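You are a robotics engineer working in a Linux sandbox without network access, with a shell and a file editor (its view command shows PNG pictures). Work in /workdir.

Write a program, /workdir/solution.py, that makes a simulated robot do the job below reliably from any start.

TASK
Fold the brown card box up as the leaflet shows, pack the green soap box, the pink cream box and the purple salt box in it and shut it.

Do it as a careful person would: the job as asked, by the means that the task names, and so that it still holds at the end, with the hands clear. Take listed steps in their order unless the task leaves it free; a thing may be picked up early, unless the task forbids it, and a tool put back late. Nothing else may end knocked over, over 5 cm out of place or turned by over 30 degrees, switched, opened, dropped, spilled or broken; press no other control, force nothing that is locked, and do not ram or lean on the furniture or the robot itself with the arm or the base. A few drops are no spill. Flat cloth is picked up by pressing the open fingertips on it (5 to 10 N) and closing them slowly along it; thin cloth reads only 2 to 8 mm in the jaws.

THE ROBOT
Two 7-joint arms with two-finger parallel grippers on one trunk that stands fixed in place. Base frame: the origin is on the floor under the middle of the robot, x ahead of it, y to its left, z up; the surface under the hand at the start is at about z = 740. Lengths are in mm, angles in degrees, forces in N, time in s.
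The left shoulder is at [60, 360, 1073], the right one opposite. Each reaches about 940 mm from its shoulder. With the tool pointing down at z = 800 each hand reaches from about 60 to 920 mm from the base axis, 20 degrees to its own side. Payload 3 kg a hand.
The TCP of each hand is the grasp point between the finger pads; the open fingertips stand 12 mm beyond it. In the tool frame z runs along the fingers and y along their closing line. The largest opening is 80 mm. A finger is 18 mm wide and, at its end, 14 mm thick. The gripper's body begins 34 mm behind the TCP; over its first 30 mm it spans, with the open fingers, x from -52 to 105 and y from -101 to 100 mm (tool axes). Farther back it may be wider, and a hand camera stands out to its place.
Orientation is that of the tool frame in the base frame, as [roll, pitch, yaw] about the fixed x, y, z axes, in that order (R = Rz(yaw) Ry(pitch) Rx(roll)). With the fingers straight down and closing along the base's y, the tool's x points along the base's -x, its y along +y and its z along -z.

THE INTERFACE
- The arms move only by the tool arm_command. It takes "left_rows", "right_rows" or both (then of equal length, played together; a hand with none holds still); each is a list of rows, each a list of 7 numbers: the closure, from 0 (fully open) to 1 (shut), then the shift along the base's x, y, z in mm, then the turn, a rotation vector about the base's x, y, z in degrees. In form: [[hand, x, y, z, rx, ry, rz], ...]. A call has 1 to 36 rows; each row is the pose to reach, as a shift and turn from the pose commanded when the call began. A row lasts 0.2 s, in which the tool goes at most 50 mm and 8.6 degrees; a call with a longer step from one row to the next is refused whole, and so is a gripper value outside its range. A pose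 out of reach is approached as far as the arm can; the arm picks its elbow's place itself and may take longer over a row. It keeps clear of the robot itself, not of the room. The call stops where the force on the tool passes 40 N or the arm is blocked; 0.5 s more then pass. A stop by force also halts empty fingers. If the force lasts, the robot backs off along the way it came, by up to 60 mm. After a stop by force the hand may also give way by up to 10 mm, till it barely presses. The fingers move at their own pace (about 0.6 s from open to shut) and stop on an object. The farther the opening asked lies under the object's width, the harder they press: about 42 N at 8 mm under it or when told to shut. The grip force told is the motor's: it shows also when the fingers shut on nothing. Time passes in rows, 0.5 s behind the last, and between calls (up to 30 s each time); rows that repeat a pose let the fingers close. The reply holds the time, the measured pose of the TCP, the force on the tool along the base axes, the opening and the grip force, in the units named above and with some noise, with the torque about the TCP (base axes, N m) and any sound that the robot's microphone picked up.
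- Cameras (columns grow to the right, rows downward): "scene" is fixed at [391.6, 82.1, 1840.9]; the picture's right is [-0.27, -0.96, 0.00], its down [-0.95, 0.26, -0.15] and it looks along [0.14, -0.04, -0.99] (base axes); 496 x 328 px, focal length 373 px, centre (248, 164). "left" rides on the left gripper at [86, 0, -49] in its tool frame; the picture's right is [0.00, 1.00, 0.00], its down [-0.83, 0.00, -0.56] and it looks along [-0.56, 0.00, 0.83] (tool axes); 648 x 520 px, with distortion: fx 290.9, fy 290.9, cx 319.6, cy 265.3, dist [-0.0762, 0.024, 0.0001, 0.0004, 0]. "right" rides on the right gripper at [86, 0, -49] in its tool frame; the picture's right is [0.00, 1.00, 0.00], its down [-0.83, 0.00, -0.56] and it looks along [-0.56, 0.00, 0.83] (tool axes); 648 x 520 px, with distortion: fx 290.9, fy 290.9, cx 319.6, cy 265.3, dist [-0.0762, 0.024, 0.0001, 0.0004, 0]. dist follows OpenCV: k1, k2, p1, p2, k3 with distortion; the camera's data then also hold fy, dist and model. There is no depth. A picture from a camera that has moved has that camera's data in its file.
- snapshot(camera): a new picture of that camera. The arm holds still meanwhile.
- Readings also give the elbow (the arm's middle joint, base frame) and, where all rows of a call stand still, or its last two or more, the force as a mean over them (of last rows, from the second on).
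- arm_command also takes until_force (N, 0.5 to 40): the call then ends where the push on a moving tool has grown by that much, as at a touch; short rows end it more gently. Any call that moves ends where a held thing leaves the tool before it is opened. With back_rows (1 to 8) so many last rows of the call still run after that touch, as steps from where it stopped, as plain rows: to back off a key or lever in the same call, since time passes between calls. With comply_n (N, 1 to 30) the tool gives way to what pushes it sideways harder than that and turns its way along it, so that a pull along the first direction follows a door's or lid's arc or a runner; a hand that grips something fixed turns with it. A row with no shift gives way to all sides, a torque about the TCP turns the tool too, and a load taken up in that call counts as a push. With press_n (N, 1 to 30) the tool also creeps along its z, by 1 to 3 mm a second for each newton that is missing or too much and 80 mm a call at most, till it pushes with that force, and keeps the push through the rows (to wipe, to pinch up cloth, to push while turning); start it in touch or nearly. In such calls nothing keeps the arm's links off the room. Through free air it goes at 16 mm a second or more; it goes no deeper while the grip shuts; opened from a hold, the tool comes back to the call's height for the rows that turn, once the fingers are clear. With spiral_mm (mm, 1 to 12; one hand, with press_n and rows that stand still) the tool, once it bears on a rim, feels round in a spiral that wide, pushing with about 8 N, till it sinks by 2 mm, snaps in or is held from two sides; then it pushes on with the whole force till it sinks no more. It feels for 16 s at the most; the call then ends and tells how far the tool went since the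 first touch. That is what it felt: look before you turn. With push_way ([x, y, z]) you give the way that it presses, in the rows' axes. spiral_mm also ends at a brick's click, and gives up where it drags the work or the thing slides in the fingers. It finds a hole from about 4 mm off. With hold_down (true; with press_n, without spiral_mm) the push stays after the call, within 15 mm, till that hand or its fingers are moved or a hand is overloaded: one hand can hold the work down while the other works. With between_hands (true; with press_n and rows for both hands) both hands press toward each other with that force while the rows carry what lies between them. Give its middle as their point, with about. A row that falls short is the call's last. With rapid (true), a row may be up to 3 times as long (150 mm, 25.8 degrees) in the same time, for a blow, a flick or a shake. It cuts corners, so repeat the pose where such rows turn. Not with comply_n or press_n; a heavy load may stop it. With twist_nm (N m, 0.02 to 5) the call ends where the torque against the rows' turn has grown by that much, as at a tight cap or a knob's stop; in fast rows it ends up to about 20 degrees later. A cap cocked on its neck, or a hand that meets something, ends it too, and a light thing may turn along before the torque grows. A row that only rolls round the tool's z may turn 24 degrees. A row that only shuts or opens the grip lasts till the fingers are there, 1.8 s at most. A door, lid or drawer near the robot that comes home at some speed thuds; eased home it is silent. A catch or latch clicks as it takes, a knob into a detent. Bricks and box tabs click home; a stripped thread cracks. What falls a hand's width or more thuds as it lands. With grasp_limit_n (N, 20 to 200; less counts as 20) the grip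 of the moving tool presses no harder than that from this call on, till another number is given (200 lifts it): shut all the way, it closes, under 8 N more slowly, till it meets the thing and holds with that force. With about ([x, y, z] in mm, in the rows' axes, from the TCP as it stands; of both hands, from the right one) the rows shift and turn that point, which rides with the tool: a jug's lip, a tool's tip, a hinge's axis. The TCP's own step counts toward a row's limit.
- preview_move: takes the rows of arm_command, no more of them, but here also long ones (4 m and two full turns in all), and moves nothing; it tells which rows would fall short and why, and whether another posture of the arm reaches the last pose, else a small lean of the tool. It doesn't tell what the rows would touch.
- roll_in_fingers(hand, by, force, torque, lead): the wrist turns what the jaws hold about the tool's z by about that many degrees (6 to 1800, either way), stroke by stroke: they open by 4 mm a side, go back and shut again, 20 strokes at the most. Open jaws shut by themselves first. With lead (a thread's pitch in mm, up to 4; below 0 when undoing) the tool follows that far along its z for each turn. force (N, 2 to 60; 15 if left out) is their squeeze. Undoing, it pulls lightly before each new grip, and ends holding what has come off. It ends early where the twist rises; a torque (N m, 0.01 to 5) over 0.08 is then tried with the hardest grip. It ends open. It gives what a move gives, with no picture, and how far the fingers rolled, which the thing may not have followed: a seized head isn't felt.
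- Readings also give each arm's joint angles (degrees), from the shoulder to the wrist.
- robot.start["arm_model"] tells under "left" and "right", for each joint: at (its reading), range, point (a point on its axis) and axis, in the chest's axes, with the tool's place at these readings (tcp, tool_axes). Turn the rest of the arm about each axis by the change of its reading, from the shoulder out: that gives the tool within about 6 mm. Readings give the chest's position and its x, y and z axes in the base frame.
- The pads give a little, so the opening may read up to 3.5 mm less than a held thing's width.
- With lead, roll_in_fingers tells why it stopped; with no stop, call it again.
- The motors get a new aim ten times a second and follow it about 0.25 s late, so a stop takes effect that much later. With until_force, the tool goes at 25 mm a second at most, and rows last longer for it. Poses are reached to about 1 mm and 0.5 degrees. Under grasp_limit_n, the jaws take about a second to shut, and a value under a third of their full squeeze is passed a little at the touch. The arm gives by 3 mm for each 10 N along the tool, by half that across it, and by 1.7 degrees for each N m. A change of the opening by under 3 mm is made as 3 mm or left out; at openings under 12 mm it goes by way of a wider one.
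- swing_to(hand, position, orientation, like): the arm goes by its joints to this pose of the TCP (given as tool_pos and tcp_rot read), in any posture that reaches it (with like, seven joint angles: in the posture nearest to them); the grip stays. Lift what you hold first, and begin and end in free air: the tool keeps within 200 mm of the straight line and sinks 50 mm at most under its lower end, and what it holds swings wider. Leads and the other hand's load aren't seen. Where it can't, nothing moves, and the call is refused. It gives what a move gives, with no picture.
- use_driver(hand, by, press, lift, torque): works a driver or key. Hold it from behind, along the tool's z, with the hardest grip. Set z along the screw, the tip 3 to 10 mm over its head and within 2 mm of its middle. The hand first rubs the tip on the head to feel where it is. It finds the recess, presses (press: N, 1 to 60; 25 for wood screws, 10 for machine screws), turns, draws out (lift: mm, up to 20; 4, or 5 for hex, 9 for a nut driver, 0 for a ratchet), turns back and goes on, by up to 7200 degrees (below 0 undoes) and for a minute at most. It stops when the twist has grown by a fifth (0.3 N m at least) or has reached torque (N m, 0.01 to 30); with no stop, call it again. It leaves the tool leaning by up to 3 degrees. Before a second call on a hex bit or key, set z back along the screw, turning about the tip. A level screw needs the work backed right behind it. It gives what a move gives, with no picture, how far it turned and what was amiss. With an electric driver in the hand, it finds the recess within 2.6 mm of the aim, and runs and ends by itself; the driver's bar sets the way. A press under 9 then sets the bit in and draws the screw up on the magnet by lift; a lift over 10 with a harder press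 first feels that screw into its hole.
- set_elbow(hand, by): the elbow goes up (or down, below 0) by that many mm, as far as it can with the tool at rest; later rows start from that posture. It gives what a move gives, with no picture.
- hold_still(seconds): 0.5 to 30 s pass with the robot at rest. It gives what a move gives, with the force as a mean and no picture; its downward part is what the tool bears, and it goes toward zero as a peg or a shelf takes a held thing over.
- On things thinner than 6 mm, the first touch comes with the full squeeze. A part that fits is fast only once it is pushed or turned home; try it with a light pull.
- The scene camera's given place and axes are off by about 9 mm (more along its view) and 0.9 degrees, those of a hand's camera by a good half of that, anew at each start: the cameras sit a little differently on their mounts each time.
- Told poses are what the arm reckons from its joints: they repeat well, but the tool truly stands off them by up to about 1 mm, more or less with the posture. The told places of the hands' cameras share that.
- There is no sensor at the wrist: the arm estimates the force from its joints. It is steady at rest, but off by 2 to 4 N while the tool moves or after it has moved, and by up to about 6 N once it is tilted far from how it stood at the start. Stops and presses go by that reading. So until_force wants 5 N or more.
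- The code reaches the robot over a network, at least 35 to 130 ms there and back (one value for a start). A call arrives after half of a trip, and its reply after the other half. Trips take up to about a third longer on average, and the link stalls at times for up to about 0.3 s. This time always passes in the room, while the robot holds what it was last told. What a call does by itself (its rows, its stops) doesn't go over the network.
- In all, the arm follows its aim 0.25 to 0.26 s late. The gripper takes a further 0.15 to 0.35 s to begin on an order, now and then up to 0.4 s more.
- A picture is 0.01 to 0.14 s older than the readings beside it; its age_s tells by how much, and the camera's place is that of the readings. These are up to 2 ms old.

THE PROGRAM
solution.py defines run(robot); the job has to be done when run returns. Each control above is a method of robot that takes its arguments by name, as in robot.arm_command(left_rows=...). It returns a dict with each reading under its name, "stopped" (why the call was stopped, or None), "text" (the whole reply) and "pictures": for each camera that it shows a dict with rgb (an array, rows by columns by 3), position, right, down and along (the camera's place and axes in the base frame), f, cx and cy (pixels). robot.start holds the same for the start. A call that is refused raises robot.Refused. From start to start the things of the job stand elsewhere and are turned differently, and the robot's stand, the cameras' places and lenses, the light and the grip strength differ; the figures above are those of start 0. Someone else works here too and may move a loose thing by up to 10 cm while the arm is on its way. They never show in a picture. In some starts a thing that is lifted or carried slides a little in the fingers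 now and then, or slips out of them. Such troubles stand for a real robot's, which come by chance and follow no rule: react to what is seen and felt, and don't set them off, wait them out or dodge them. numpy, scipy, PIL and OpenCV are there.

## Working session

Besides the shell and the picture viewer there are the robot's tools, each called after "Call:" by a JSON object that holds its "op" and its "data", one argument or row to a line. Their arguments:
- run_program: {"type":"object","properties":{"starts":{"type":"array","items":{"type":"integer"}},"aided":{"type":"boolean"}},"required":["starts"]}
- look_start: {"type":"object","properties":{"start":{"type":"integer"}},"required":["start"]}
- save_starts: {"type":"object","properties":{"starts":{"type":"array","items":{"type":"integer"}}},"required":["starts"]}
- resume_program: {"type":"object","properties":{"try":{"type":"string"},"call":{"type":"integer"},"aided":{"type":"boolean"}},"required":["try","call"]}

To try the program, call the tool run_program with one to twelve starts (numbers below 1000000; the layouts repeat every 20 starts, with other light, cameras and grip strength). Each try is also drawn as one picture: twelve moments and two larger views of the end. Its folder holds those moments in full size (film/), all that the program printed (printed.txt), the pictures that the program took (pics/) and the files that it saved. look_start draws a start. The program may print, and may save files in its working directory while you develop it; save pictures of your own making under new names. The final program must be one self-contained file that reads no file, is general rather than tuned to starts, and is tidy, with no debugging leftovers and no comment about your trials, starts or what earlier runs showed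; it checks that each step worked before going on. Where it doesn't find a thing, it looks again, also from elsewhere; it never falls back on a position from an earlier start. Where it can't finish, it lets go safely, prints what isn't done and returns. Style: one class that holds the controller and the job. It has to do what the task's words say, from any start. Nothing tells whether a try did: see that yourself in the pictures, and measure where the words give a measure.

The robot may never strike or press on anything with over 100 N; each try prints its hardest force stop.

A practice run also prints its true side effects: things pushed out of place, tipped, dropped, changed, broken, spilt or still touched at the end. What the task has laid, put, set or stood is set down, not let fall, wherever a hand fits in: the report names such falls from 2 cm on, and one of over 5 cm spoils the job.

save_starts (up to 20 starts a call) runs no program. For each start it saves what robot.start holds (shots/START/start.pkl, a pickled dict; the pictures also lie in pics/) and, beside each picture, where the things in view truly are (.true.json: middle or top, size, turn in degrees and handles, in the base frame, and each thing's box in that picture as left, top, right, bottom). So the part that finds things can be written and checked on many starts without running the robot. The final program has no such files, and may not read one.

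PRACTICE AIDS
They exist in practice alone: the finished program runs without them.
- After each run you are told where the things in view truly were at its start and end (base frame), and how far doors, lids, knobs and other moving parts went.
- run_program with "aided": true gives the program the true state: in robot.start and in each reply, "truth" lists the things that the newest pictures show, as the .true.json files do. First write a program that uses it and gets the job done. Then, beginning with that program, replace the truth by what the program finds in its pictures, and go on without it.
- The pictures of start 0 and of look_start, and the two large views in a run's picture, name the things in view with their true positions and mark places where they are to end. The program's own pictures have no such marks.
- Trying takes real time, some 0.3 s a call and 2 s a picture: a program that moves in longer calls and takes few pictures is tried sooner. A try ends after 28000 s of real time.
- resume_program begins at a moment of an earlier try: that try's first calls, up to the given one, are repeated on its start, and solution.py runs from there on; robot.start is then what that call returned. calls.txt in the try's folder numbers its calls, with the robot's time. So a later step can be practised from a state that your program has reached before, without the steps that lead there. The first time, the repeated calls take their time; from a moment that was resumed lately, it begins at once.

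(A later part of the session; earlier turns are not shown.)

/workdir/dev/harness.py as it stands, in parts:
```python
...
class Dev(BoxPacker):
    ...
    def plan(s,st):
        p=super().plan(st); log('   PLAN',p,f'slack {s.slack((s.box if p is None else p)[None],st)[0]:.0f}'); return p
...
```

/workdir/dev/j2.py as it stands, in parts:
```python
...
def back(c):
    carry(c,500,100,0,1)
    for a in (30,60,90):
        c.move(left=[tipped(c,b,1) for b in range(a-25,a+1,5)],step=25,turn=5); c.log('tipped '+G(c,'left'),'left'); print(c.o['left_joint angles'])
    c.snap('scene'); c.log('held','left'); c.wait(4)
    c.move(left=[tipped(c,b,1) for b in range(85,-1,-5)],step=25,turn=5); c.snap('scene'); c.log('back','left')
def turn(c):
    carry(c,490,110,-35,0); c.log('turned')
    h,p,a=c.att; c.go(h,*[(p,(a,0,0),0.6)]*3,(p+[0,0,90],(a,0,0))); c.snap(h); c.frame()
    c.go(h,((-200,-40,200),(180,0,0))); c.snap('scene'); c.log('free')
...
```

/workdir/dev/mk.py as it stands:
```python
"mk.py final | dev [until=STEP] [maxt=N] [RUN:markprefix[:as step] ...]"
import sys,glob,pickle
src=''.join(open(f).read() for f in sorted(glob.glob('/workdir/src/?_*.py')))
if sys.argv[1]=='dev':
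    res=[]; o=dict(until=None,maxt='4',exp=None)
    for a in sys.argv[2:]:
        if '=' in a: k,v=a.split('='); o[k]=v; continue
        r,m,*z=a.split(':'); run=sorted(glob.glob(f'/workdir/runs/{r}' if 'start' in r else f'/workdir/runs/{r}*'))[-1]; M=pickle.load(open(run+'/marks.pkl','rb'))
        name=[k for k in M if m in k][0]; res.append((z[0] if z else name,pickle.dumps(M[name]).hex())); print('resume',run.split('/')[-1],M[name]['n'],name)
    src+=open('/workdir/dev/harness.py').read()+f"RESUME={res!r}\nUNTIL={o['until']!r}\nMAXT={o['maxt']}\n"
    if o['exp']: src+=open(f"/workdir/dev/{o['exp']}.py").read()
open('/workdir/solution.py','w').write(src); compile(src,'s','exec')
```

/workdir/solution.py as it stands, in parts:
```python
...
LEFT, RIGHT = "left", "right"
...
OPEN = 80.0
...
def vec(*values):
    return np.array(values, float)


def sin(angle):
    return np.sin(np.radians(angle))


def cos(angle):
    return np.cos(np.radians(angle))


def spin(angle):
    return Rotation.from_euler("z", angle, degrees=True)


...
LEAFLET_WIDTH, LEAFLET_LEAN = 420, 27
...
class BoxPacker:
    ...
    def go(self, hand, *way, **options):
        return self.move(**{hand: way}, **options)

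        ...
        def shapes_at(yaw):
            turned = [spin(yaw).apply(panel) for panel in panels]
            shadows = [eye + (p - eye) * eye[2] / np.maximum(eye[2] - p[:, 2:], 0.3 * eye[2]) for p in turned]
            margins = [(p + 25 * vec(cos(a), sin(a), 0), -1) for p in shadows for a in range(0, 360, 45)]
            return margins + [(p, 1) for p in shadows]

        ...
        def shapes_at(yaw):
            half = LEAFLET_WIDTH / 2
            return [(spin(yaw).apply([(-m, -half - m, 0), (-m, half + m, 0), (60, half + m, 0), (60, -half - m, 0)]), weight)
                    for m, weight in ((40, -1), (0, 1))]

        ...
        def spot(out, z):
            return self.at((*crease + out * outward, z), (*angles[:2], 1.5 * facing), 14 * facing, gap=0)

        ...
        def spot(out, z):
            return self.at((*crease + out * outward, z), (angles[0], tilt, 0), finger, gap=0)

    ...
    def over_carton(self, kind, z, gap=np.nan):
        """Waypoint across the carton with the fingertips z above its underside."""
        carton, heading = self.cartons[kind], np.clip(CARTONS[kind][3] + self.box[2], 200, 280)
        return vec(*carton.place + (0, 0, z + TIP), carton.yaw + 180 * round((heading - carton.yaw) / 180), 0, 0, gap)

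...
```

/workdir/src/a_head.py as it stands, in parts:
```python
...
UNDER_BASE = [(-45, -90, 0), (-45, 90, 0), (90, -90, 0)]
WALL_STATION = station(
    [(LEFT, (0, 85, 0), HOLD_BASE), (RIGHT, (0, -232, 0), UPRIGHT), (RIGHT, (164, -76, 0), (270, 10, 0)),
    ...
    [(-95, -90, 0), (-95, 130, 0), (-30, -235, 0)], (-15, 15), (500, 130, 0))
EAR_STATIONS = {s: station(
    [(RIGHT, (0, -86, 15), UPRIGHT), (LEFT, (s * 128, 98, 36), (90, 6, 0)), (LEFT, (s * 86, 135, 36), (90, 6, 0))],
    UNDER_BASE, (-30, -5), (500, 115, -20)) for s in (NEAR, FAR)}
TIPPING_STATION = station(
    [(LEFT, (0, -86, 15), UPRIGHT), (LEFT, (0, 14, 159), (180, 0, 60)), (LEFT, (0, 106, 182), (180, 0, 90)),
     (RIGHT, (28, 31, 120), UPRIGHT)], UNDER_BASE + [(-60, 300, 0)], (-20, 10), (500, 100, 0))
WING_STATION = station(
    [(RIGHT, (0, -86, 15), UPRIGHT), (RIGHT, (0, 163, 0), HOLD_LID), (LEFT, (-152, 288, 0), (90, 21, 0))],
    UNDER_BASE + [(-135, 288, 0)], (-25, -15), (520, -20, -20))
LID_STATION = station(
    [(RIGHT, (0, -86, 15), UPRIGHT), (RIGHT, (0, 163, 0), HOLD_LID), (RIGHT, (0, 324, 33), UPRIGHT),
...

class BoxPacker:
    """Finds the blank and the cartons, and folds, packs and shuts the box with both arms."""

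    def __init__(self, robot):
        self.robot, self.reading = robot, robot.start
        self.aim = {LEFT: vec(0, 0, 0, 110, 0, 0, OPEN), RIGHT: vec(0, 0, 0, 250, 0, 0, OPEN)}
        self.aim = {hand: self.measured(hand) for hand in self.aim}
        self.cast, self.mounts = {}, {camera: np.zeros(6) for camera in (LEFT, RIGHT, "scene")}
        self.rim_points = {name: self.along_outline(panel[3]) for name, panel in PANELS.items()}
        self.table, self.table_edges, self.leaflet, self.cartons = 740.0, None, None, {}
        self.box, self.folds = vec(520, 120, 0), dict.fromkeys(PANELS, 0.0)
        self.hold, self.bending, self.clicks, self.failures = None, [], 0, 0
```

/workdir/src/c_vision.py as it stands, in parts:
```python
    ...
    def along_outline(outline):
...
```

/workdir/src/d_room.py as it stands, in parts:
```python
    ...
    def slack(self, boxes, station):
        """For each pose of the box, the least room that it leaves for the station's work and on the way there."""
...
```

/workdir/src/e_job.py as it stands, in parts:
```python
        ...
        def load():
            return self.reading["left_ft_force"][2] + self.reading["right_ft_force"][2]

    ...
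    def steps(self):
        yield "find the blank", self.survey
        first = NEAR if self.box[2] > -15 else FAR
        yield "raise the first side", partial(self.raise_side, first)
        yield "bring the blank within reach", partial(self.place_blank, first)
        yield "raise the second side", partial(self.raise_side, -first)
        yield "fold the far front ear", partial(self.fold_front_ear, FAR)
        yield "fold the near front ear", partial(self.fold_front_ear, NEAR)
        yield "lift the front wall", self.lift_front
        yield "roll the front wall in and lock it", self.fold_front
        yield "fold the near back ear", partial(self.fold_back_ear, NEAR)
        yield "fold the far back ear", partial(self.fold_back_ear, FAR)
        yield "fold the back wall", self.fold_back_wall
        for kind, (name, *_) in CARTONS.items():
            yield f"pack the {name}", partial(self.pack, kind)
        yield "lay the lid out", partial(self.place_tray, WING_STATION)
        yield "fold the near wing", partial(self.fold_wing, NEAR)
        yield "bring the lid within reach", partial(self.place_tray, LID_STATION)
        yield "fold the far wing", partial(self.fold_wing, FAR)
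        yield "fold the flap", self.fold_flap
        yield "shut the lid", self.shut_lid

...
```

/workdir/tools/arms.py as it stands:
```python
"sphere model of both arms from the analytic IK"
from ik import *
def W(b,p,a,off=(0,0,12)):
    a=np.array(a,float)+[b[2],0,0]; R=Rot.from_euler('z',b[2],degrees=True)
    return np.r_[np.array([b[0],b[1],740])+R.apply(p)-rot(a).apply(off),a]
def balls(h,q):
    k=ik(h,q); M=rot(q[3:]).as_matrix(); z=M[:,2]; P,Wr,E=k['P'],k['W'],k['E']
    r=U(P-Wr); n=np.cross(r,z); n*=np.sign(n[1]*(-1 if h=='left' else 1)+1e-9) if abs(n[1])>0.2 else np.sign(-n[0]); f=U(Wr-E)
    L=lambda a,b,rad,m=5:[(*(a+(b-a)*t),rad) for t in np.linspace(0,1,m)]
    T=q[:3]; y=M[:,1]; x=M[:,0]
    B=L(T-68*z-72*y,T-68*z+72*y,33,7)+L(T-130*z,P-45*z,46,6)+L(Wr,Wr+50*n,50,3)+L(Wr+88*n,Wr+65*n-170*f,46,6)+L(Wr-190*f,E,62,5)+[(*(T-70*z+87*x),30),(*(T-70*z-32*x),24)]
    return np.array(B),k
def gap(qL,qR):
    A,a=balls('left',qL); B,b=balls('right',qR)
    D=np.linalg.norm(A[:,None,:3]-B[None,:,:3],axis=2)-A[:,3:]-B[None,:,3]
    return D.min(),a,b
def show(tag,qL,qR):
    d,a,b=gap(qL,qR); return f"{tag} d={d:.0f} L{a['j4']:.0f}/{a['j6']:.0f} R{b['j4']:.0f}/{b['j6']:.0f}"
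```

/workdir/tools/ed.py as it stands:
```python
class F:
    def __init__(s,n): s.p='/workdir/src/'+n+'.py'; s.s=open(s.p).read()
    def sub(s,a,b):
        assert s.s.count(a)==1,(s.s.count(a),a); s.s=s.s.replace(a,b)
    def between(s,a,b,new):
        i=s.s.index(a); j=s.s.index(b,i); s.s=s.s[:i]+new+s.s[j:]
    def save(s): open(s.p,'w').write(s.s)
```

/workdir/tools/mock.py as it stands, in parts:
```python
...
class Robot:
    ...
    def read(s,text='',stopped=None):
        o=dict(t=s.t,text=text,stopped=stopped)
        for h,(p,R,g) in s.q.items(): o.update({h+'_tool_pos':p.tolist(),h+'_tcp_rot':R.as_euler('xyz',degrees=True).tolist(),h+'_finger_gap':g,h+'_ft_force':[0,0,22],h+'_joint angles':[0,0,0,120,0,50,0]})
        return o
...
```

```bash
cd /workdir; cat > tools/t9.py <<'EOF'
import sys,glob,pickle,numpy as np
src=''.join(open(f).read() for f in sorted(glob.glob('/workdir/src/?_*.py'))); G={}; exec(src,G)
old=G['HAND']; new=np.r_[old[:2],[(x,y,z) for x in(-32,32) for y in(-101,101) for z in(-46,-100)],old[4:]].astype(float)
ST={'bring the blank within reach':G['WALL_STATION'],'fold the near back ear':G['EAR_STATIONS'][-1],'fold the far back ear':G['EAR_STATIONS'][1],'fold the back wall':G['TIPPING_STATION'],'lay the lid out':G['WING_STATION'],'bring the lid within reach':G['LID_STATION']}
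seen=set()
for d in sorted(glob.glob('/workdir/runs/066*'))+sorted(glob.glob('/workdir/runs/056*')):
    n=int(d.split('start')[1])%20
    if n in seen: continue
    seen.add(n); M=pickle.load(open(d+'/marks.pkl','rb')); o=f'{n:2d}'
    for k,st in ST.items():
        p=object.__new__(G['BoxPacker']); p.__dict__.update(M[k]); p.rim_points={n:p.along_outline(q[3]) for n,q in G['PANELS'].items()}
        G['HAND']=old; a=p.plan(st); a=p.box if a is None else a
        G['HAND']=new; b=p.plan(st); b=p.box if b is None else b
        sa,sb=p.slack(np.array([a,b]),st)
        o+=f' | {sa:.0f}'+('' if np.allclose(a,b) else f' {a.round().astype(int).tolist()}->{b.round().astype(int).tolist()} {sb:.0f}'.replace(', ',','))
    print(o)
EOF
python tools/t9.py
```

```text
 2 | 24 [500,120,0]->[476,140,-5] 28 | 63 | 66 | 98 | 54 | 29
 3 | 24 | 40 | 67 | 37 | 73 | 36
 4 | 31 | 28 | 25 | 44 | 35 | -8 [536,-160,-5]->[512,-140,5] 31
 5 | 27 | 49 | 51 | 53 | 73 | 57
 6 | 29 | 33 | 35 | 35 | 78 | 54
11 | 24 [416,280,-10]->[416,240,-10] 24 | 21 | 27 [440,120,-10]->[416,120,-15] 29 | 30 | 29 | 29
12 | 24 | 40 | 64 | 55 | 75 | 41
13 | 13 [572,160,-15]->[560,180,-15] 23 | 67 | 64 | 29 | 29 | 57
15 | 21 [512,160,-5]->[524,160,-10] 37 | 37 | 55 | 54 | 37 | 36
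17 | 22 [452,100,-5]->[440,120,-5] 34 | 31 | 14 [503,120,-20]->[476,120,-20] 38 | 28 | 31 | 33
18 | 24 [476,160,-5]->[464,160,-5] 29 | 32 | 35 | 35 | 46 | 25 [488,-140,5]->[488,-160,5] 28
19 | 13 [452,120,-5]->[452,120,-10] 29 | 32 | 30 | 84 | 30 | 23 [440,-120,5]->[440,-100,5] 29
16 | 33 | 28 | 19 [468,81,-15]->[452,120,-15] 31 | 25 | 32 | 28
 0 | 24 | 66 | 80 | 39 | 73 | 57
 8 | 13 [524,80,-10]->[524,180,-15] 27 | 78 | 72 | 85 | 71 | 31
 1 | 24 [524,200,-15]->[512,180,-5] 24 | 64 | 77 | 39 | 73 | 57
 7 | 19 | 41 | 42 | 38 | 37 | 57
 9 | 24 [440,200,5]->[476,220,-5] 29 | 34 | 32 | 32 | 75 | 33
10 | 29 | 63 | 79 | 81 | 78 | 57
14 | 24 [464,140,-5]->[476,160,-10] 32 | 31 | 27 | 26 | 34 | 22 [488,-160,5]->[476,-140,5] 30
```

```bash
cd /workdir/tools; cat > /tmp/e.py <<'EOF'
from ed import F
f=F('a_head')
f.sub('''# A hand's outermost points, from its fingertips in the tool frame: fingers, palm ends, camera, back.
HAND = vec((0, 20, 0), (0, -20, 0), (0, 101, -46), (0, -101, -46), (105, 0, -60), (-52, 0, -60))''','''# A hand's outermost points, from its fingertips in the tool frame: fingers, camera, back, the palm's corners.
HAND = vec((0, 20, 0), (0, -20, 0), (105, 0, -60), (-52, 0, -60), *product((-32, 32), (-101, 101), (-46, -100)))''')
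f.sub("from functools import partial\n","from functools import partial\nfrom itertools import product\n")
f.save()
f=F('c_vision'); f.sub("max(weight, 0) or weight","weight"); f.save()
f=F('d_room')
f.sub('''        """Keep the best sighting of each carton; gives the kinds that were seen."""
        seen = {}
''','''        """Keep the best sighting of each carton."""
''')
f.sub('''                seen[kind] = min(sightings, key=lambda carton: carton.misfit)
        self.cartons.update(seen)
        return list(seen)
''','''                self.cartons[kind] = min(sightings, key=lambda carton: carton.misfit)
''')
f.save()
f=F('e_job'); f.sub("except (RuntimeError, self.robot.Refused) as trouble:","except (RuntimeError, ValueError, self.robot.Refused) as trouble:"); f.save()
EOF
PYTHONPATH=. python /tmp/e.py; cd ..; python dev/mk.py final; python -m pyflakes solution.py 2>&1 | head; awk 'length>120{print FILENAME":"FNR": "$0}' src/*.py; python - <<'EOF'
import re,ast
s=open('/workdir/solution.py').read(); t=ast.parse(s)
names={n.name for n in ast.walk(t) if isinstance(n,ast.FunctionDef)}|{n.id for n in ast.walk(t) if isinstance(n,ast.Name) and isinstance(n.ctx,ast.Store)}
print([n for n in names if len(re.findall(r'\b'+n+r'\b',s))<2])
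EOF
```

```text
python3.13: No module named pyflakes
src/b_motion.py:38:         return vec(np.clip(1 - row[6] / OPEN, 0, 1), *(row - self.aim[hand])[:3], *turn.as_rotvec(degrees=True)).tolist()
src/c_vision.py:41:         bent = (x * radial + 2 * p1 * x * y + p2 * (r2 + 2 * x * x), y * radial + 2 * p2 * x * y + p1 * (r2 + 2 * y * y))
src/d_room.py:15:         self.table_edges = ConvexHull(cells[(labels == 1 + stats[1:, cv2.CC_STAT_AREA].argmax()) & (bare > 0)]).equations
src/d_room.py:19:             return [(spin(yaw).apply([(-m, -half - m, 0), (-m, half + m, 0), (60, half + m, 0), (60, -half - m, 0)]), weight)
src/d_room.py:75:             gaps.append(np.maximum(np.abs(along) - LEAFLET_WIDTH / 2, height * sin(LEAFLET_LEAN) - depth * cos(LEAFLET_LEAN)))
src/e_job.py:161:         """Get behind a panel, peeling it up if it lies flat, and bend it to the last angle, from which it springs back."""
src/e_job.py:207:         """Swing the ear in with one finger, then straddle the side so that it stays upright while the ear is creased."""
src/e_job.py:256:         self.go(RIGHT, spot(-209, 8, 0, 14), spot(-205, 24, 0, 14), spot(-198, 40, 3, 14), spot(-187, 55, 8, 14), step=20)
src/e_job.py:427:             self.go(RIGHT, self.over_carton(kind, depth + 15), self.over_carton(kind, depth + 70), step=25, carrying=True)
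['__init__']
```

```bash
cd /workdir/tools; cat > /tmp/e.py <<'EOF'
from ed import F
f=F('b_motion')
f.sub('''        return vec(np.clip(1 - row[6] / OPEN, 0, 1), *(row - self.aim[hand])[:3], *turn.as_rotvec(degrees=True)).tolist()''',
'''        closure = np.clip(1 - row[6] / OPEN, 0, 1)
        return vec(closure, *(row - self.aim[hand])[:3], *turn.as_rotvec(degrees=True)).tolist()''')
f.save()
f=F('c_vision')
f.sub('''(r2 + 2 * x * x), y * radial''','''(r2 + 2 * x * x),
                y * radial'''); f.save()
f=F('d_room')
f.sub('''        self.table_edges = ConvexHull(cells[(labels == 1 + stats[1:, cv2.CC_STAT_AREA].argmax()) & (bare > 0)]).equations''',
'''        top = labels == 1 + stats[1:, cv2.CC_STAT_AREA].argmax()
        self.table_edges = ConvexHull(cells[top & (bare > 0)]).equations''')
f.between('''        def shapes_at(yaw):
            half = LEAFLET''','''        leaflet, score''','''        def shapes_at(yaw):
            def foot(margin):
                half = LEAFLET_WIDTH / 2 + margin
                return spin(yaw).apply([(-margin, -half, 0), (-margin, half, 0), (60, half, 0), (60, -half, 0)])

            return (foot(40), -1), (foot(0), 1)

''')
f.sub('''            gaps.append(np.maximum(np.abs(along) - LEAFLET_WIDTH / 2, height * sin(LEAFLET_LEAN) - depth * cos(LEAFLET_LEAN)))''',
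'''            before = height * sin(LEAFLET_LEAN) - depth * cos(LEAFLET_LEAN)
            gaps.append(np.maximum(np.abs(along) - LEAFLET_WIDTH / 2, before))''')
f.save()
f=F('e_job')
f.sub('''"""Get behind a panel, peeling it up if it lies flat, and bend it to the last angle, from which it springs back."""''','''"""Get behind a panel, peeling it up if it lies flat, and bend it to the last angle; it springs back."""''')
f.sub('''"""Swing the ear in with one finger, then straddle the side so that it stays upright while the ear is creased."""''','''"""Swing the ear in with one finger, then crease it astride the side, which keeps the side upright."""''')
f.sub('''spot(-198, 40, 3, 14), spot(-187, 55, 8, 14), step=20)''','''spot(-198, 40, 3, 14), spot(-187, 55, 8, 14),
                step=20)''')
f.sub('''self.go(RIGHT, self.over_carton(kind, depth + 15), self.over_carton(kind, depth + 70), step=25, carrying=True)''','''self.go(RIGHT, *[self.over_carton(kind, depth + z) for z in (15, 70)], step=25, carrying=True)''')
f.save()
EOF
PYTHONPATH=. python /tmp/e.py; cd ..; python dev/mk.py final; awk 'length>120' solution.py | wc -l; wc -l solution.py; cp solution.py dev/final_v1.py; cd tools; python mock.py 0 19 11 2>&1 | tail -9; cmp ../solution.py ../dev/final_v1.py; grep -n -i -E 'truth|open\(|pickle|trial' ../solution.py
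```

```text
0
1253 solution.py
The box is folded, packed and shut.
045_start0 477 260
raise first side -4/341/692/111 | fold far front ear 7/443/677/120 | fold far back ear -34/431/603/119
The box is folded, packed and shut.
045_start11 464 253
fold far front ear -0/332/614/37 | fold near front ea 2/332/569/165 | fold near back ear -1/246/539/149 | fold far back ear -20/323/476/44 | bring lid within r 3/274/660/118
The box is folded, packed and shut.
045_start19 477 262
raise second side 2/378/580/24 | fold far front ear -12/378/585/43 | fold near front ea -32/333/553/146 | fold near back ear 9/265/489/110 | fold far back ear -24/333/489/29
```

Call:
{"op": "run_program", "data": {
  "starts": [200,201,207,208,209,210,214,216,204,217,219,211],
  "aided": false
}}

```text
start 200: the program ran to its end; ended at 556 s after 333 calls; force stops 0; side effects: none; picture: runs/067_start200/film.png
truly, at the start (base frame, mm): brown card box middle [687.0, 136.0, 741.0], turned 35.0 degrees; green soap box middle [445.0, -234.0, 751.0], turned -121.0 degrees; brown card box inside top [686.0, 138.0, 743.0], turned 35.0 degrees; pink cream box middle [558.0, -128.0, 751.0], turned -115.0 degrees; purple salt box middle [445.0, -75.0, 751.0], turned 100.0 degrees; brown card box back wall middle [617.0, 235.0, 741.0], turned to -0.0 degrees (shut 90.0, open 0.0); brown card box right back ear middle [713.0, 299.0, 741.0], turned to 0.0 degrees (shut 90.0, open 0.0); brown card box lid middle [550.0, 329.0, 741.0], turned to 0.0 degrees (shut 90.0, open 0.0); brown card box right side middle [781.0, 203.0, 741.0], turned to -0.0 degrees (shut 90.0, open 0.0); brown card box left back ear middle [524.0, 166.0, 741.0], turned to 0.0 degrees (shut 90.0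, open 0.0); brown card box right lid wing middle [634.0, 393.0, 741.0], turned to 0.0 degrees (shut 90.0, open 0.0); brown card box left side middle [592.0, 70.0, 741.0], turned to 0.0 degrees (shut 90.0, open 0.0); brown card box left lid wing middle [463.0, 272.0, 741.0], turned to 0.0 degrees (shut 90.0, open 0.0); brown card box left front ear middle [660.0, -26.0, 741.0], turned to -0.0 degrees (shut 90.0, open 0.0); brown card box front wall middle [756.0, 38.0, 741.0], turned to -0.0 degrees (shut 90.0, open 0.0); brown card box right front ear middle [849.0, 107.0, 741.0], turned to -0.0 degrees (shut 90.0, open 0.0)
truly, at the end (base frame, mm): brown card box middle [552.0, -144.0, 741.0], turned 2.0 degrees; brown card box wall top middle [554.0, -233.0, 800.0], turned to 86.2 degrees (shut 90.0, open 0.0); brown card box front wall middle [554.0, -236.0, 771.0], turned to 89.5 degrees (shut 90.0, open 0.0); brown card box inner wall middle [554.0, -229.0, 771.0], turned to 93.1 degrees (shut 90.0, open 0.0); brown card box left side middle [465.0, -147.0, 771.0], turned to 89.9 degrees (shut 90.0, open 0.0); brown card box left lid wing middle [473.0, -142.0, 773.0], turned to 98.9 degrees (shut 90.0, open 0.0); brown card box lid middle [552.0, -137.0, 796.0], turned to 94.2 degrees (shut 90.0, open 0.0); small drawer middle [503.0, -850.0, 759.0], turned -90.0 degrees
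truly, parts that move: brown card box back wall turns from 90 (shut) to 0 (open) degrees: -0 at the start, -0.2 to 88.4 on the way, 88 at the end; brown card box right back ear turns from 90 (shut) to 0 (open) degrees: 0 at the start, -66.5 to 159.1 on the way, 89.5 at the end; brown card box lid turns from 90 (shut) to 0 (open) degrees: 0 at the start, -2.5 to 94.2 on the way, 94.2 at the end; brown card box right side turns from 90 (shut) to 0 (open) degrees: -0 at the start, -0 to 157.7 on the way, 90 at the end; brown card box left back ear turns from 90 (shut) to 0 (open) degrees: 0 at the start, -64.7 to 160.9 on the way, 89.5 at the end; brown card box right lid wing turns from 90 (shut) to 0 (open) degrees: 0 at the start, 0 to 168 on the way, 99.3 at the end; brown card box left side turns from 90 (shut) to 0 (open) degrees: 0 at the start, 0 to 156.9 on the way, 89.9 at the end; brown card box left lid wing turns from 90 (shut) to 0 (open) degrees: 0 at the start, 0 to 166.7 on the way, 98.9 at the end
The box is folded, packed and shut.

start 201: the program ran to its end; ended at 545 s after 341 calls; force stops 0; side effects: none; picture: runs/067_start201/film.png
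truly, at the start (base frame, mm): brown card box middle [621.0, 94.0, 741.0], turned 5.0 degrees; green soap box middle [593.0, -253.0, 751.0], turned -24.0 degrees; brown card box inside top [621.0, 96.0, 743.0], turned 5.0 degrees; pink cream box middle [478.0, -146.0, 751.0], turned 80.0 degrees; purple salt box middle [718.0, -181.0, 751.0], turned -3.0 degrees; brown card box back wall middle [610.0, 214.0, 741.0], turned to -0.0 degrees (shut 90.0, open 0.0); brown card box left back ear middle [496.0, 201.0, 741.0], turned to 0.0 degrees (shut 90.0, open 0.0); brown card box lid middle [600.0, 329.0, 741.0], turned to 0.0 degrees (shut 90.0, open 0.0); brown card box right back ear middle [726.0, 221.0, 741.0], turned to 0.0 degrees (shut 90.0, open 0.0); brown card box left lid wing middle [495.0, 323.0, 741.0], turned to 0.0 degrees (shut 90.0, open 0.0); brown card box right lid wing middle [704.0, 342.0, 741.0], turned to 0.0 degrees (shut 90.0, open 0.0); brown card box left side middle [506.0, 83.0, 741.0], turned to -0.0 degrees (shut 90.0, open 0.0); brown card box right side middle [737.0, 104.0, 741.0], turned to -0.0 degrees (shut 90.0, open 0.0); brown card box lid flap middle [590.0, 440.0, 741.0], turned to 0.0 degrees (shut 90.0, open 0.0); brown card box front wall middle [632.0, -26.0, 741.0], turned to -0.0 degrees (shut 90.0, open 0.0); brown card box left front ear middle [517.0, -34.0, 741.0], turned to -0.0 degrees (shut 90.0, open 0.0)
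truly, at the end (base frame, mm): brown card box middle [550.0, -147.0, 741.0], turned 1.0 degrees; brown card box wall top middle [551.0, -236.0, 800.0], turned to 85.0 degrees (shut 90.0, open 0.0); brown card box front wall middle [552.0, -239.0, 771.0], turned to 89.5 degrees (shut 90.0, open 0.0); brown card box inner wall middle [551.0, -232.0, 771.0], turned to 94.3 degrees (shut 90.0, open 0.0); brown card box left side middle [463.0, -149.0, 771.0], turned to 89.6 degrees (shut 90.0, open 0.0); brown card box left lid wing middle [471.0, -145.0, 774.0], turned to 98.6 degrees (shut 90.0, open 0.0); brown card box lid middle [550.0, -140.0, 797.0], turned to 93.7 degrees (shut 90.0, open 0.0)
truly, parts that move: brown card box back wall turns from 90 (shut) to 0 (open) degrees: -0 at the start, -0.1 to 88.8 on the way, 88 at the end; brown card box left back ear turns from 90 (shut) to 0 (open) degrees: 0 at the start, -67.3 to 157.2 on the way, 89.5 at the end; brown card box lid turns from 90 (shut) to 0 (open) degrees: 0 at the start, -2.6 to 93.7 on the way, 93.7 at the end; brown card box right back ear turns from 90 (shut) to 0 (open) degrees: 0 at the start, -67.3 to 160.7 on the way, 89.5 at the end; brown card box left lid wing turns from 90 (shut) to 0 (open) degrees: 0 at the start, 0 to 166.4 on the way, 98.6 at the end; brown card box right lid wing turns from 90 (shut) to 0 (open) degrees: 0 at the start, 0 to 165.9 on the way, 98 at the end; brown card box left side turns from 90 (shut) to 0 (open) degrees: -0 at the start, -0 to 157.7 on the way, 89.6 at the end; brown card box right side turns from 90 (shut) to 0 (open) degrees: -0 at the start, -0 to 158 on the way, 89.9 at the end
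The box is folded, packed and shut.

start 207: the program ran to its end; ended at 555 s after 352 calls; force stops 0; side effects: none; picture: runs/067_start207/film.png
truly, at the start (base frame, mm): brown card box middle [609.0, 165.0, 741.0], turned -9.0 degrees; green soap box middle [518.0, -100.0, 751.0], turned 36.0 degrees; brown card box inside top [610.0, 167.0, 743.0], turned -9.0 degrees; pink cream box middle [660.0, -251.0, 751.0], turned 20.0 degrees; purple salt box middle [695.0, -88.0, 751.0], turned 54.0 degrees; brown card box back wall middle [629.0, 285.0, 741.0], turned to -0.0 degrees (shut 90.0, open 0.0); brown card box right side middle [724.0, 147.0, 741.0], turned to -0.0 degrees (shut 90.0, open 0.0); brown card box right back ear middle [742.0, 263.0, 741.0], turned to 0.0 degrees (shut 90.0, open 0.0); brown card box left side middle [495.0, 184.0, 741.0], turned to 0.0 degrees (shut 90.0, open 0.0); brown card box left back ear middle [514.0, 300.0, 741.0], turned to 0.0 degrees (shut 90.0, open 0.0); brown card box front wall middle [590.0, 46.0, 741.0], turned to -0.0 degrees (shut 90.0, open 0.0); brown card box lid middle [648.0, 399.0, 741.0], turned to 0.0 degrees (shut 90.0, open 0.0); brown card box right front ear middle [704.0, 31.0, 741.0], turned to -0.0 degrees (shut 90.0, open 0.0); brown card box wall top middle [585.0, 14.0, 741.0], turned to -0.0 degrees (shut 90.0, open 0.0); brown card box left front ear middle [476.0, 68.0, 741.0], turned to -0.0 degrees (shut 90.0, open 0.0); brown card box right lid wing middle [752.0, 385.0, 741.0], turned to 0.0 degrees (shut 90.0, open 0.0)
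truly, at the end (base frame, mm): brown card box wall top middle [555.0, -236.0, 800.0], turned to 86.3 degrees (shut 90.0, open 0.0); brown card box front wall middle [555.0, -240.0, 771.0], turned to 89.5 degrees (shut 90.0, open 0.0); brown card box inner wall middle [555.0, -232.0, 771.0], turned to 93.0 degrees (shut 90.0, open 0.0); brown card box left side middle [466.0, -150.0, 771.0], turned to 89.9 degrees (shut 90.0, open 0.0); brown card box left lid wing middle [473.0, -146.0, 774.0], turned to 97.5 degrees (shut 90.0, open 0.0); brown card box lid middle [552.0, -141.0, 797.0], turned to 93.8 degrees (shut 90.0, open 0.0)
truly, parts that move: brown card box back wall turns from 90 (shut) to 0 (open) degrees: -0 at the start, -0.5 to 90.2 on the way, 88 at the end; brown card box right side turns from 90 (shut) to 0 (open) degrees: -0 at the start, -0 to 157.6 on the way, 90.1 at the end; brown card box right back ear turns from 90 (shut) to 0 (open) degrees: 0 at the start, -66.6 to 158.5 on the way, 89.5 at the end; brown card box left side turns from 90 (shut) to 0 (open) degrees: 0 at the start, 0 to 156.9 on the way, 89.9 at the end; brown card box left back ear turns from 90 (shut) to 0 (open) degrees: 0 at the start, -64.9 to 159.5 on the way, 89.5 at the end; brown card box front wall turns from 90 (shut) to 0 (open) degrees: -0 at the start, -0 to 90.5 on the way, 89.5 at the end; brown card box lid turns from 90 (shut) to 0 (open) degrees: 0 at the start, -2.5 to 93.8 on the way, 93.8 at the end; brown card box right front ear turns from 90 (shut) to 0 (open) degrees: -0 at the start, -66.7 to 150.6 on the way, 89.6 at the end
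The box is folded, packed and shut.

start 208: the program ran to its end; ended at 630 s after 391 calls; force stops 1, the hardest at 40 N; side effects: none; picture: runs/067_start208/film.png
truly, at the start (base frame, mm): brown card box middle [519.0, 142.0, 741.0], turned 1.0 degrees; green soap box middle [564.0, -214.0, 751.0], turned -152.0 degrees; brown card box inside top [519.0, 144.0, 743.0], turned 1.0 degrees; pink cream box middle [545.0, -302.0, 751.0], turned -11.0 degrees; purple salt box middle [765.0, -258.0, 751.0], turned -108.0 degrees; brown card box right back ear middle [632.0, 262.0, 741.0], turned to 0.0 degrees (shut 90.0, open 0.0); brown card box right side middle [635.0, 144.0, 741.0], turned to -0.0 degrees (shut 90.0, open 0.0); brown card box back wall middle [517.0, 263.0, 741.0], turned to -0.0 degrees (shut 90.0, open 0.0); brown card box right lid wing middle [620.0, 384.0, 741.0], turned to 0.0 degrees (shut 90.0, open 0.0); brown card box right front ear middle [636.0, 27.0, 741.0], turned to -0.0 degrees (shut 90.0, open 0.0); brown card box lid middle [515.0, 379.0, 741.0], turned to 0.0 degrees (shut 90.0, open 0.0); brown card box front wall middle [521.0, 22.0, 741.0], turned to -0.0 degrees (shut 90.0, open 0.0); brown card box left back ear middle [401.0, 258.0, 741.0], turned to 0.0 degrees (shut 90.0, open 0.0); brown card box left side middle [403.0, 140.0, 741.0], turned to -0.0 degrees (shut 90.0, open 0.0); leaflet middle [909.0, 150.0, 873.0], turned -106.0 degrees; brown card box wall top middle [521.0, -11.0, 741.0], turned to -0.0 degrees (shut 90.0, open 0.0)
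truly, at the end (base frame, mm): brown card box middle [556.0, -143.0, 741.0], turned 4.0 degrees; brown card box wall top middle [562.0, -231.0, 800.0], turned to 87.8 degrees (shut 90.0, open 0.0); brown card box front wall middle [563.0, -234.0, 771.0], turned to 89.5 degrees (shut 90.0, open 0.0); brown card box inner wall middle [562.0, -227.0, 771.0], turned to 91.5 degrees (shut 90.0, open 0.0); brown card box left side middle [470.0, -149.0, 771.0], turned to 89.7 degrees (shut 90.0, open 0.0); brown card box left lid wing middle [477.0, -144.0, 775.0], turned to 98.5 degrees (shut 90.0, open 0.0); brown card box lid middle [556.0, -136.0, 797.0], turned to 93.5 degrees (shut 90.0, open 0.0)
truly, parts that move: brown card box right back ear turns from 90 (shut) to 0 (open) degrees: 0 at the start, -67.4 to 157.5 on the way, 89.5 at the end; brown card box right side turns from 90 (shut) to 0 (open) degrees: -0 at the start, -0 to 158 on the way, 90.1 at the end; brown card box back wall turns from 90 (shut) to 0 (open) degrees: -0 at the start, -0.2 to 88.3 on the way, 87.9 at the end; brown card box right lid wing turns from 90 (shut) to 0 (open) degrees: 0 at the start, 0 to 166.9 on the way, 98.9 at the end; brown card box right front ear turns from 90 (shut) to 0 (open) degrees: -0 at the start, -68.4 to 150.3 on the way, 89.6 at the end; brown card box lid turns from 90 (shut) to 0 (open) degrees: 0 at the start, -2.6 to 93.5 on the way, 93.5 at the end; brown card box front wall turns from 90 (shut) to 0 (open) degrees: -0 at the start, -0 to 90.6 on the way, 89.5 at the end; brown card box left back ear turns from 90 (shut) to 0 (open) degrees: 0 at the start, -65.7 to 160.3 on the way, 89.5 at the end
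Trouble trying to fold the near wing: a move was cut short (stopped in row 10 (right hand): the force on the tool passed its limit at 40 N (the readings are from after the stop); the commanded pose is now the measured one).
Trouble trying to fold the far wing: the crease stands at only 2 degrees.
The box is folded, packed and shut.

start 209: the program ran to its end; ended at 563 s after 356 calls; force stops 1, the hardest at 40 N; side effects: none; picture: runs/067_start209/film.png
truly, at the start (base frame, mm): brown card box middle [466.0, 207.0, 741.0], turned -44.0 degrees; green soap box middle [429.0, -193.0, 751.0], turned 119.0 degrees; brown card box inside top [467.0, 208.0, 743.0], turned -44.0 degrees; pink cream box middle [571.0, -166.0, 751.0], turned -52.0 degrees; purple salt box middle [581.0, -32.0, 751.0], turned -119.0 degrees; brown card box back wall middle [549.0, 294.0, 741.0], turned to -0.0 degrees (shut 90.0, open 0.0); brown card box left back ear middle [463.0, 371.0, 741.0], turned to 0.0 degrees (shut 90.0, open 0.0); brown card box lid middle [629.0, 378.0, 741.0], turned to 0.0 degrees (shut 90.0, open 0.0); brown card box right back ear middle [631.0, 212.0, 741.0], turned to 0.0 degrees (shut 90.0, open 0.0); brown card box left lid wing middle [555.0, 453.0, 741.0], turned to 0.0 degrees (shut 90.0, open 0.0); brown card box right lid wing middle [707.0, 308.0, 741.0], turned to 0.0 degrees (shut 90.0, open 0.0); brown card box left side middle [382.0, 286.0, 741.0], turned to 0.0 degrees (shut 90.0, open 0.0); brown card box right side middle [550.0, 127.0, 741.0], turned to -0.0 degrees (shut 90.0, open 0.0); brown card box lid flap middle [705.0, 458.0, 741.0], turned to 0.0 degrees (shut 90.0, open 0.0); brown card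 box front wall middle [383.0, 119.0, 741.0], turned to -0.0 degrees (shut 90.0, open 0.0); brown card box right front ear middle [468.0, 42.0, 741.0], turned to -0.0 degrees (shut 90.0, open 0.0)
truly, at the end (base frame, mm): brown card box wall top middle [550.0, -232.0, 800.0], turned to 85.3 degrees (shut 90.0, open 0.0); brown card box front wall middle [551.0, -235.0, 771.0], turned to 89.5 degrees (shut 90.0, open 0.0); brown card box inner wall middle [550.0, -228.0, 771.0], turned to 94.0 degrees (shut 90.0, open 0.0); brown card box left side middle [463.0, -145.0, 771.0], turned to 89.6 degrees (shut 90.0, open 0.0); brown card box left lid wing middle [469.0, -140.0, 773.0], turned to 93.8 degrees (shut 90.0, open 0.0); brown card box lid middle [549.0, -137.0, 796.0], turned to 94.2 degrees (shut 90.0, open 0.0); small drawer middle [403.0, -850.0, 759.0], turned -90.0 degrees; brown card box right lid wing middle [628.0, -138.0, 773.0], turned to 98.6 degrees (shut 90.0, open 0.0); stepped wall panel middle [571.0, -842.0, 789.0], turned -90.0 degrees
truly, parts that move: brown card box back wall turns from 90 (shut) to 0 (open) degrees: -0 at the start, -0.2 to 88.5 on the way, 88 at the end; brown card box left back ear turns from 90 (shut) to 0 (open) degrees: 0 at the start, -63.3 to 158.3 on the way, 89.5 at the end; brown card box lid turns from 90 (shut) to 0 (open) degrees: 0 at the start, -2.5 to 94.2 on the way, 94.2 at the end; brown card box right back ear turns from 90 (shut) to 0 (open) degrees: 0 at the start, -65.1 to 159 on the way, 89.5 at the end; brown card box left lid wing turns from 90 (shut) to 0 (open) degrees: 0 at the start, 0 to 159.1 on the way, 93.8 at the end; brown card box right lid wing turns from 90 (shut) to 0 (open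) degrees: 0 at the start, 0 to 166.7 on the way, 98.6 at the end; brown card box left side turns from 90 (shut) to 0 (open) degrees: 0 at the start, 0 to 156.4 on the way, 89.6 at the end; brown card box right side turns from 90 (shut) to 0 (open) degrees: -0 at the start, -0 to 157.3 on the way, 89.7 at the end
purple salt box: a move was cut short (stopped in row 1 (right hand): the held thing left the tool; the commanded pose is now the measured one)
Trouble trying to bring the lid within reach: a move was cut short (stopped in row 2 (right hand): the force on the tool passed its limit at 40 N (the readings are from after the stop); the commanded pose is now the measured one).
The box is folded, packed and shut.

start 210: the program ran to its end; ended at 544 s after 331 calls; force stops 0; side effects: none; picture: runs/067_start210/film.png
truly, at the start (base frame, mm): brown card box middle [575.0, 57.0, 741.0], turned -34.0 degrees; green soap box middle [417.0, -193.0, 751.0], turned -126.0 degrees; brown card box inside top [576.0, 59.0, 743.0], turned -34.0 degrees; pink cream box middle [735.0, -133.0, 751.0], turned 154.0 degrees; purple salt box middle [644.0, -254.0, 751.0], turned 169.0 degrees; brown card box back wall middle [642.0, 158.0, 741.0], turned to -0.0 degrees (shut 90.0, open 0.0); brown card box left back ear middle [544.0, 219.0, 741.0], turned to 0.0 degrees (shut 90.0, open 0.0); brown card box left side middle [479.0, 121.0, 741.0], turned to -0.0 degrees (shut 90.0, open 0.0); brown card box right back ear middle [737.0, 91.0, 741.0], turned to 0.0 degrees (shut 90.0, open 0.0); brown card box right side middle [671.0, -7.0, 741.0], turned to -0.0 degrees (shut 90.0, open 0.0); brown card box lid middle [706.0, 254.0,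 741.0], turned to 0.0 degrees (shut 90.0, open 0.0); brown card box left lid wing middle [621.0, 315.0, 741.0], turned to 0.0 degrees (shut 90.0, open 0.0); brown card box front wall middle [508.0, -43.0, 741.0], turned to -0.0 degrees (shut 90.0, open 0.0); brown card box left front ear middle [414.0, 23.0, 741.0], turned to -0.0 degrees (shut 90.0, open 0.0); brown card box wall top middle [490.0, -70.0, 741.0], turned to -0.0 degrees (shut 90.0, open 0.0); brown card box right lid wing middle [795.0, 199.0, 741.0], turned to 0.0 degrees (shut 90.0, open 0.0)
truly, at the end (base frame, mm): brown card box wall top middle [552.0, -235.0, 800.0], turned to 87.0 degrees (shut 90.0, open 0.0); brown card box front wall middle [552.0, -238.0, 771.0], turned to 89.5 degrees (shut 90.0, open 0.0); brown card box inner wall middle [552.0, -231.0, 771.0], turned to 92.3 degrees (shut 90.0, open 0.0); brown card box left side middle [464.0, -148.0, 771.0], turned to 89.7 degrees (shut 90.0, open 0.0); brown card box left lid wing middle [472.0, -144.0, 773.0], turned to 98.7 degrees (shut 90.0, open 0.0); brown card box lid middle [550.0, -139.0, 796.0], turned to 94.2 degrees (shut 90.0, open 0.0)
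truly, parts that move: brown card box back wall turns from 90 (shut) to 0 (open) degrees: -0 at the start, -0.1 to 89 on the way, 88 at the end; brown card box left back ear turns from 90 (shut) to 0 (open) degrees: 0 at the start, -64.5 to 158.9 on the way, 89.5 at the end; brown card box left side turns from 90 (shut) to 0 (open) degrees: -0 at the start, -0 to 156.8 on the way, 89.7 at the end; brown card box right back ear turns from 90 (shut) to 0 (open) degrees: 0 at the start, -66.9 to 160.7 on the way, 89.5 at the end; brown card box right side turns from 90 (shut) to 0 (open) degrees: -0 at the start, -0 to 158 on the way, 89.9 at the end; brown card box lid turns from 90 (shut) to 0 (open) degrees: 0 at the start, -2.5 to 94.2 on the way, 94.2 at the end; brown card box left lid wing turns from 90 (shut) to 0 (open) degrees: 0 at the start, 0 to 166.4 on the way, 98.7 at the end; brown card box front wall turns from 90 (shut) to 0 (open) degrees: -0 at the start, -0 to 90.5 on the way, 89.5 at the end
The box is folded, packed and shut.

start 214: the program ran to its end; ended at 548 s after 339 calls; force stops 0; side effects: none; picture: runs/067_start214/film.png
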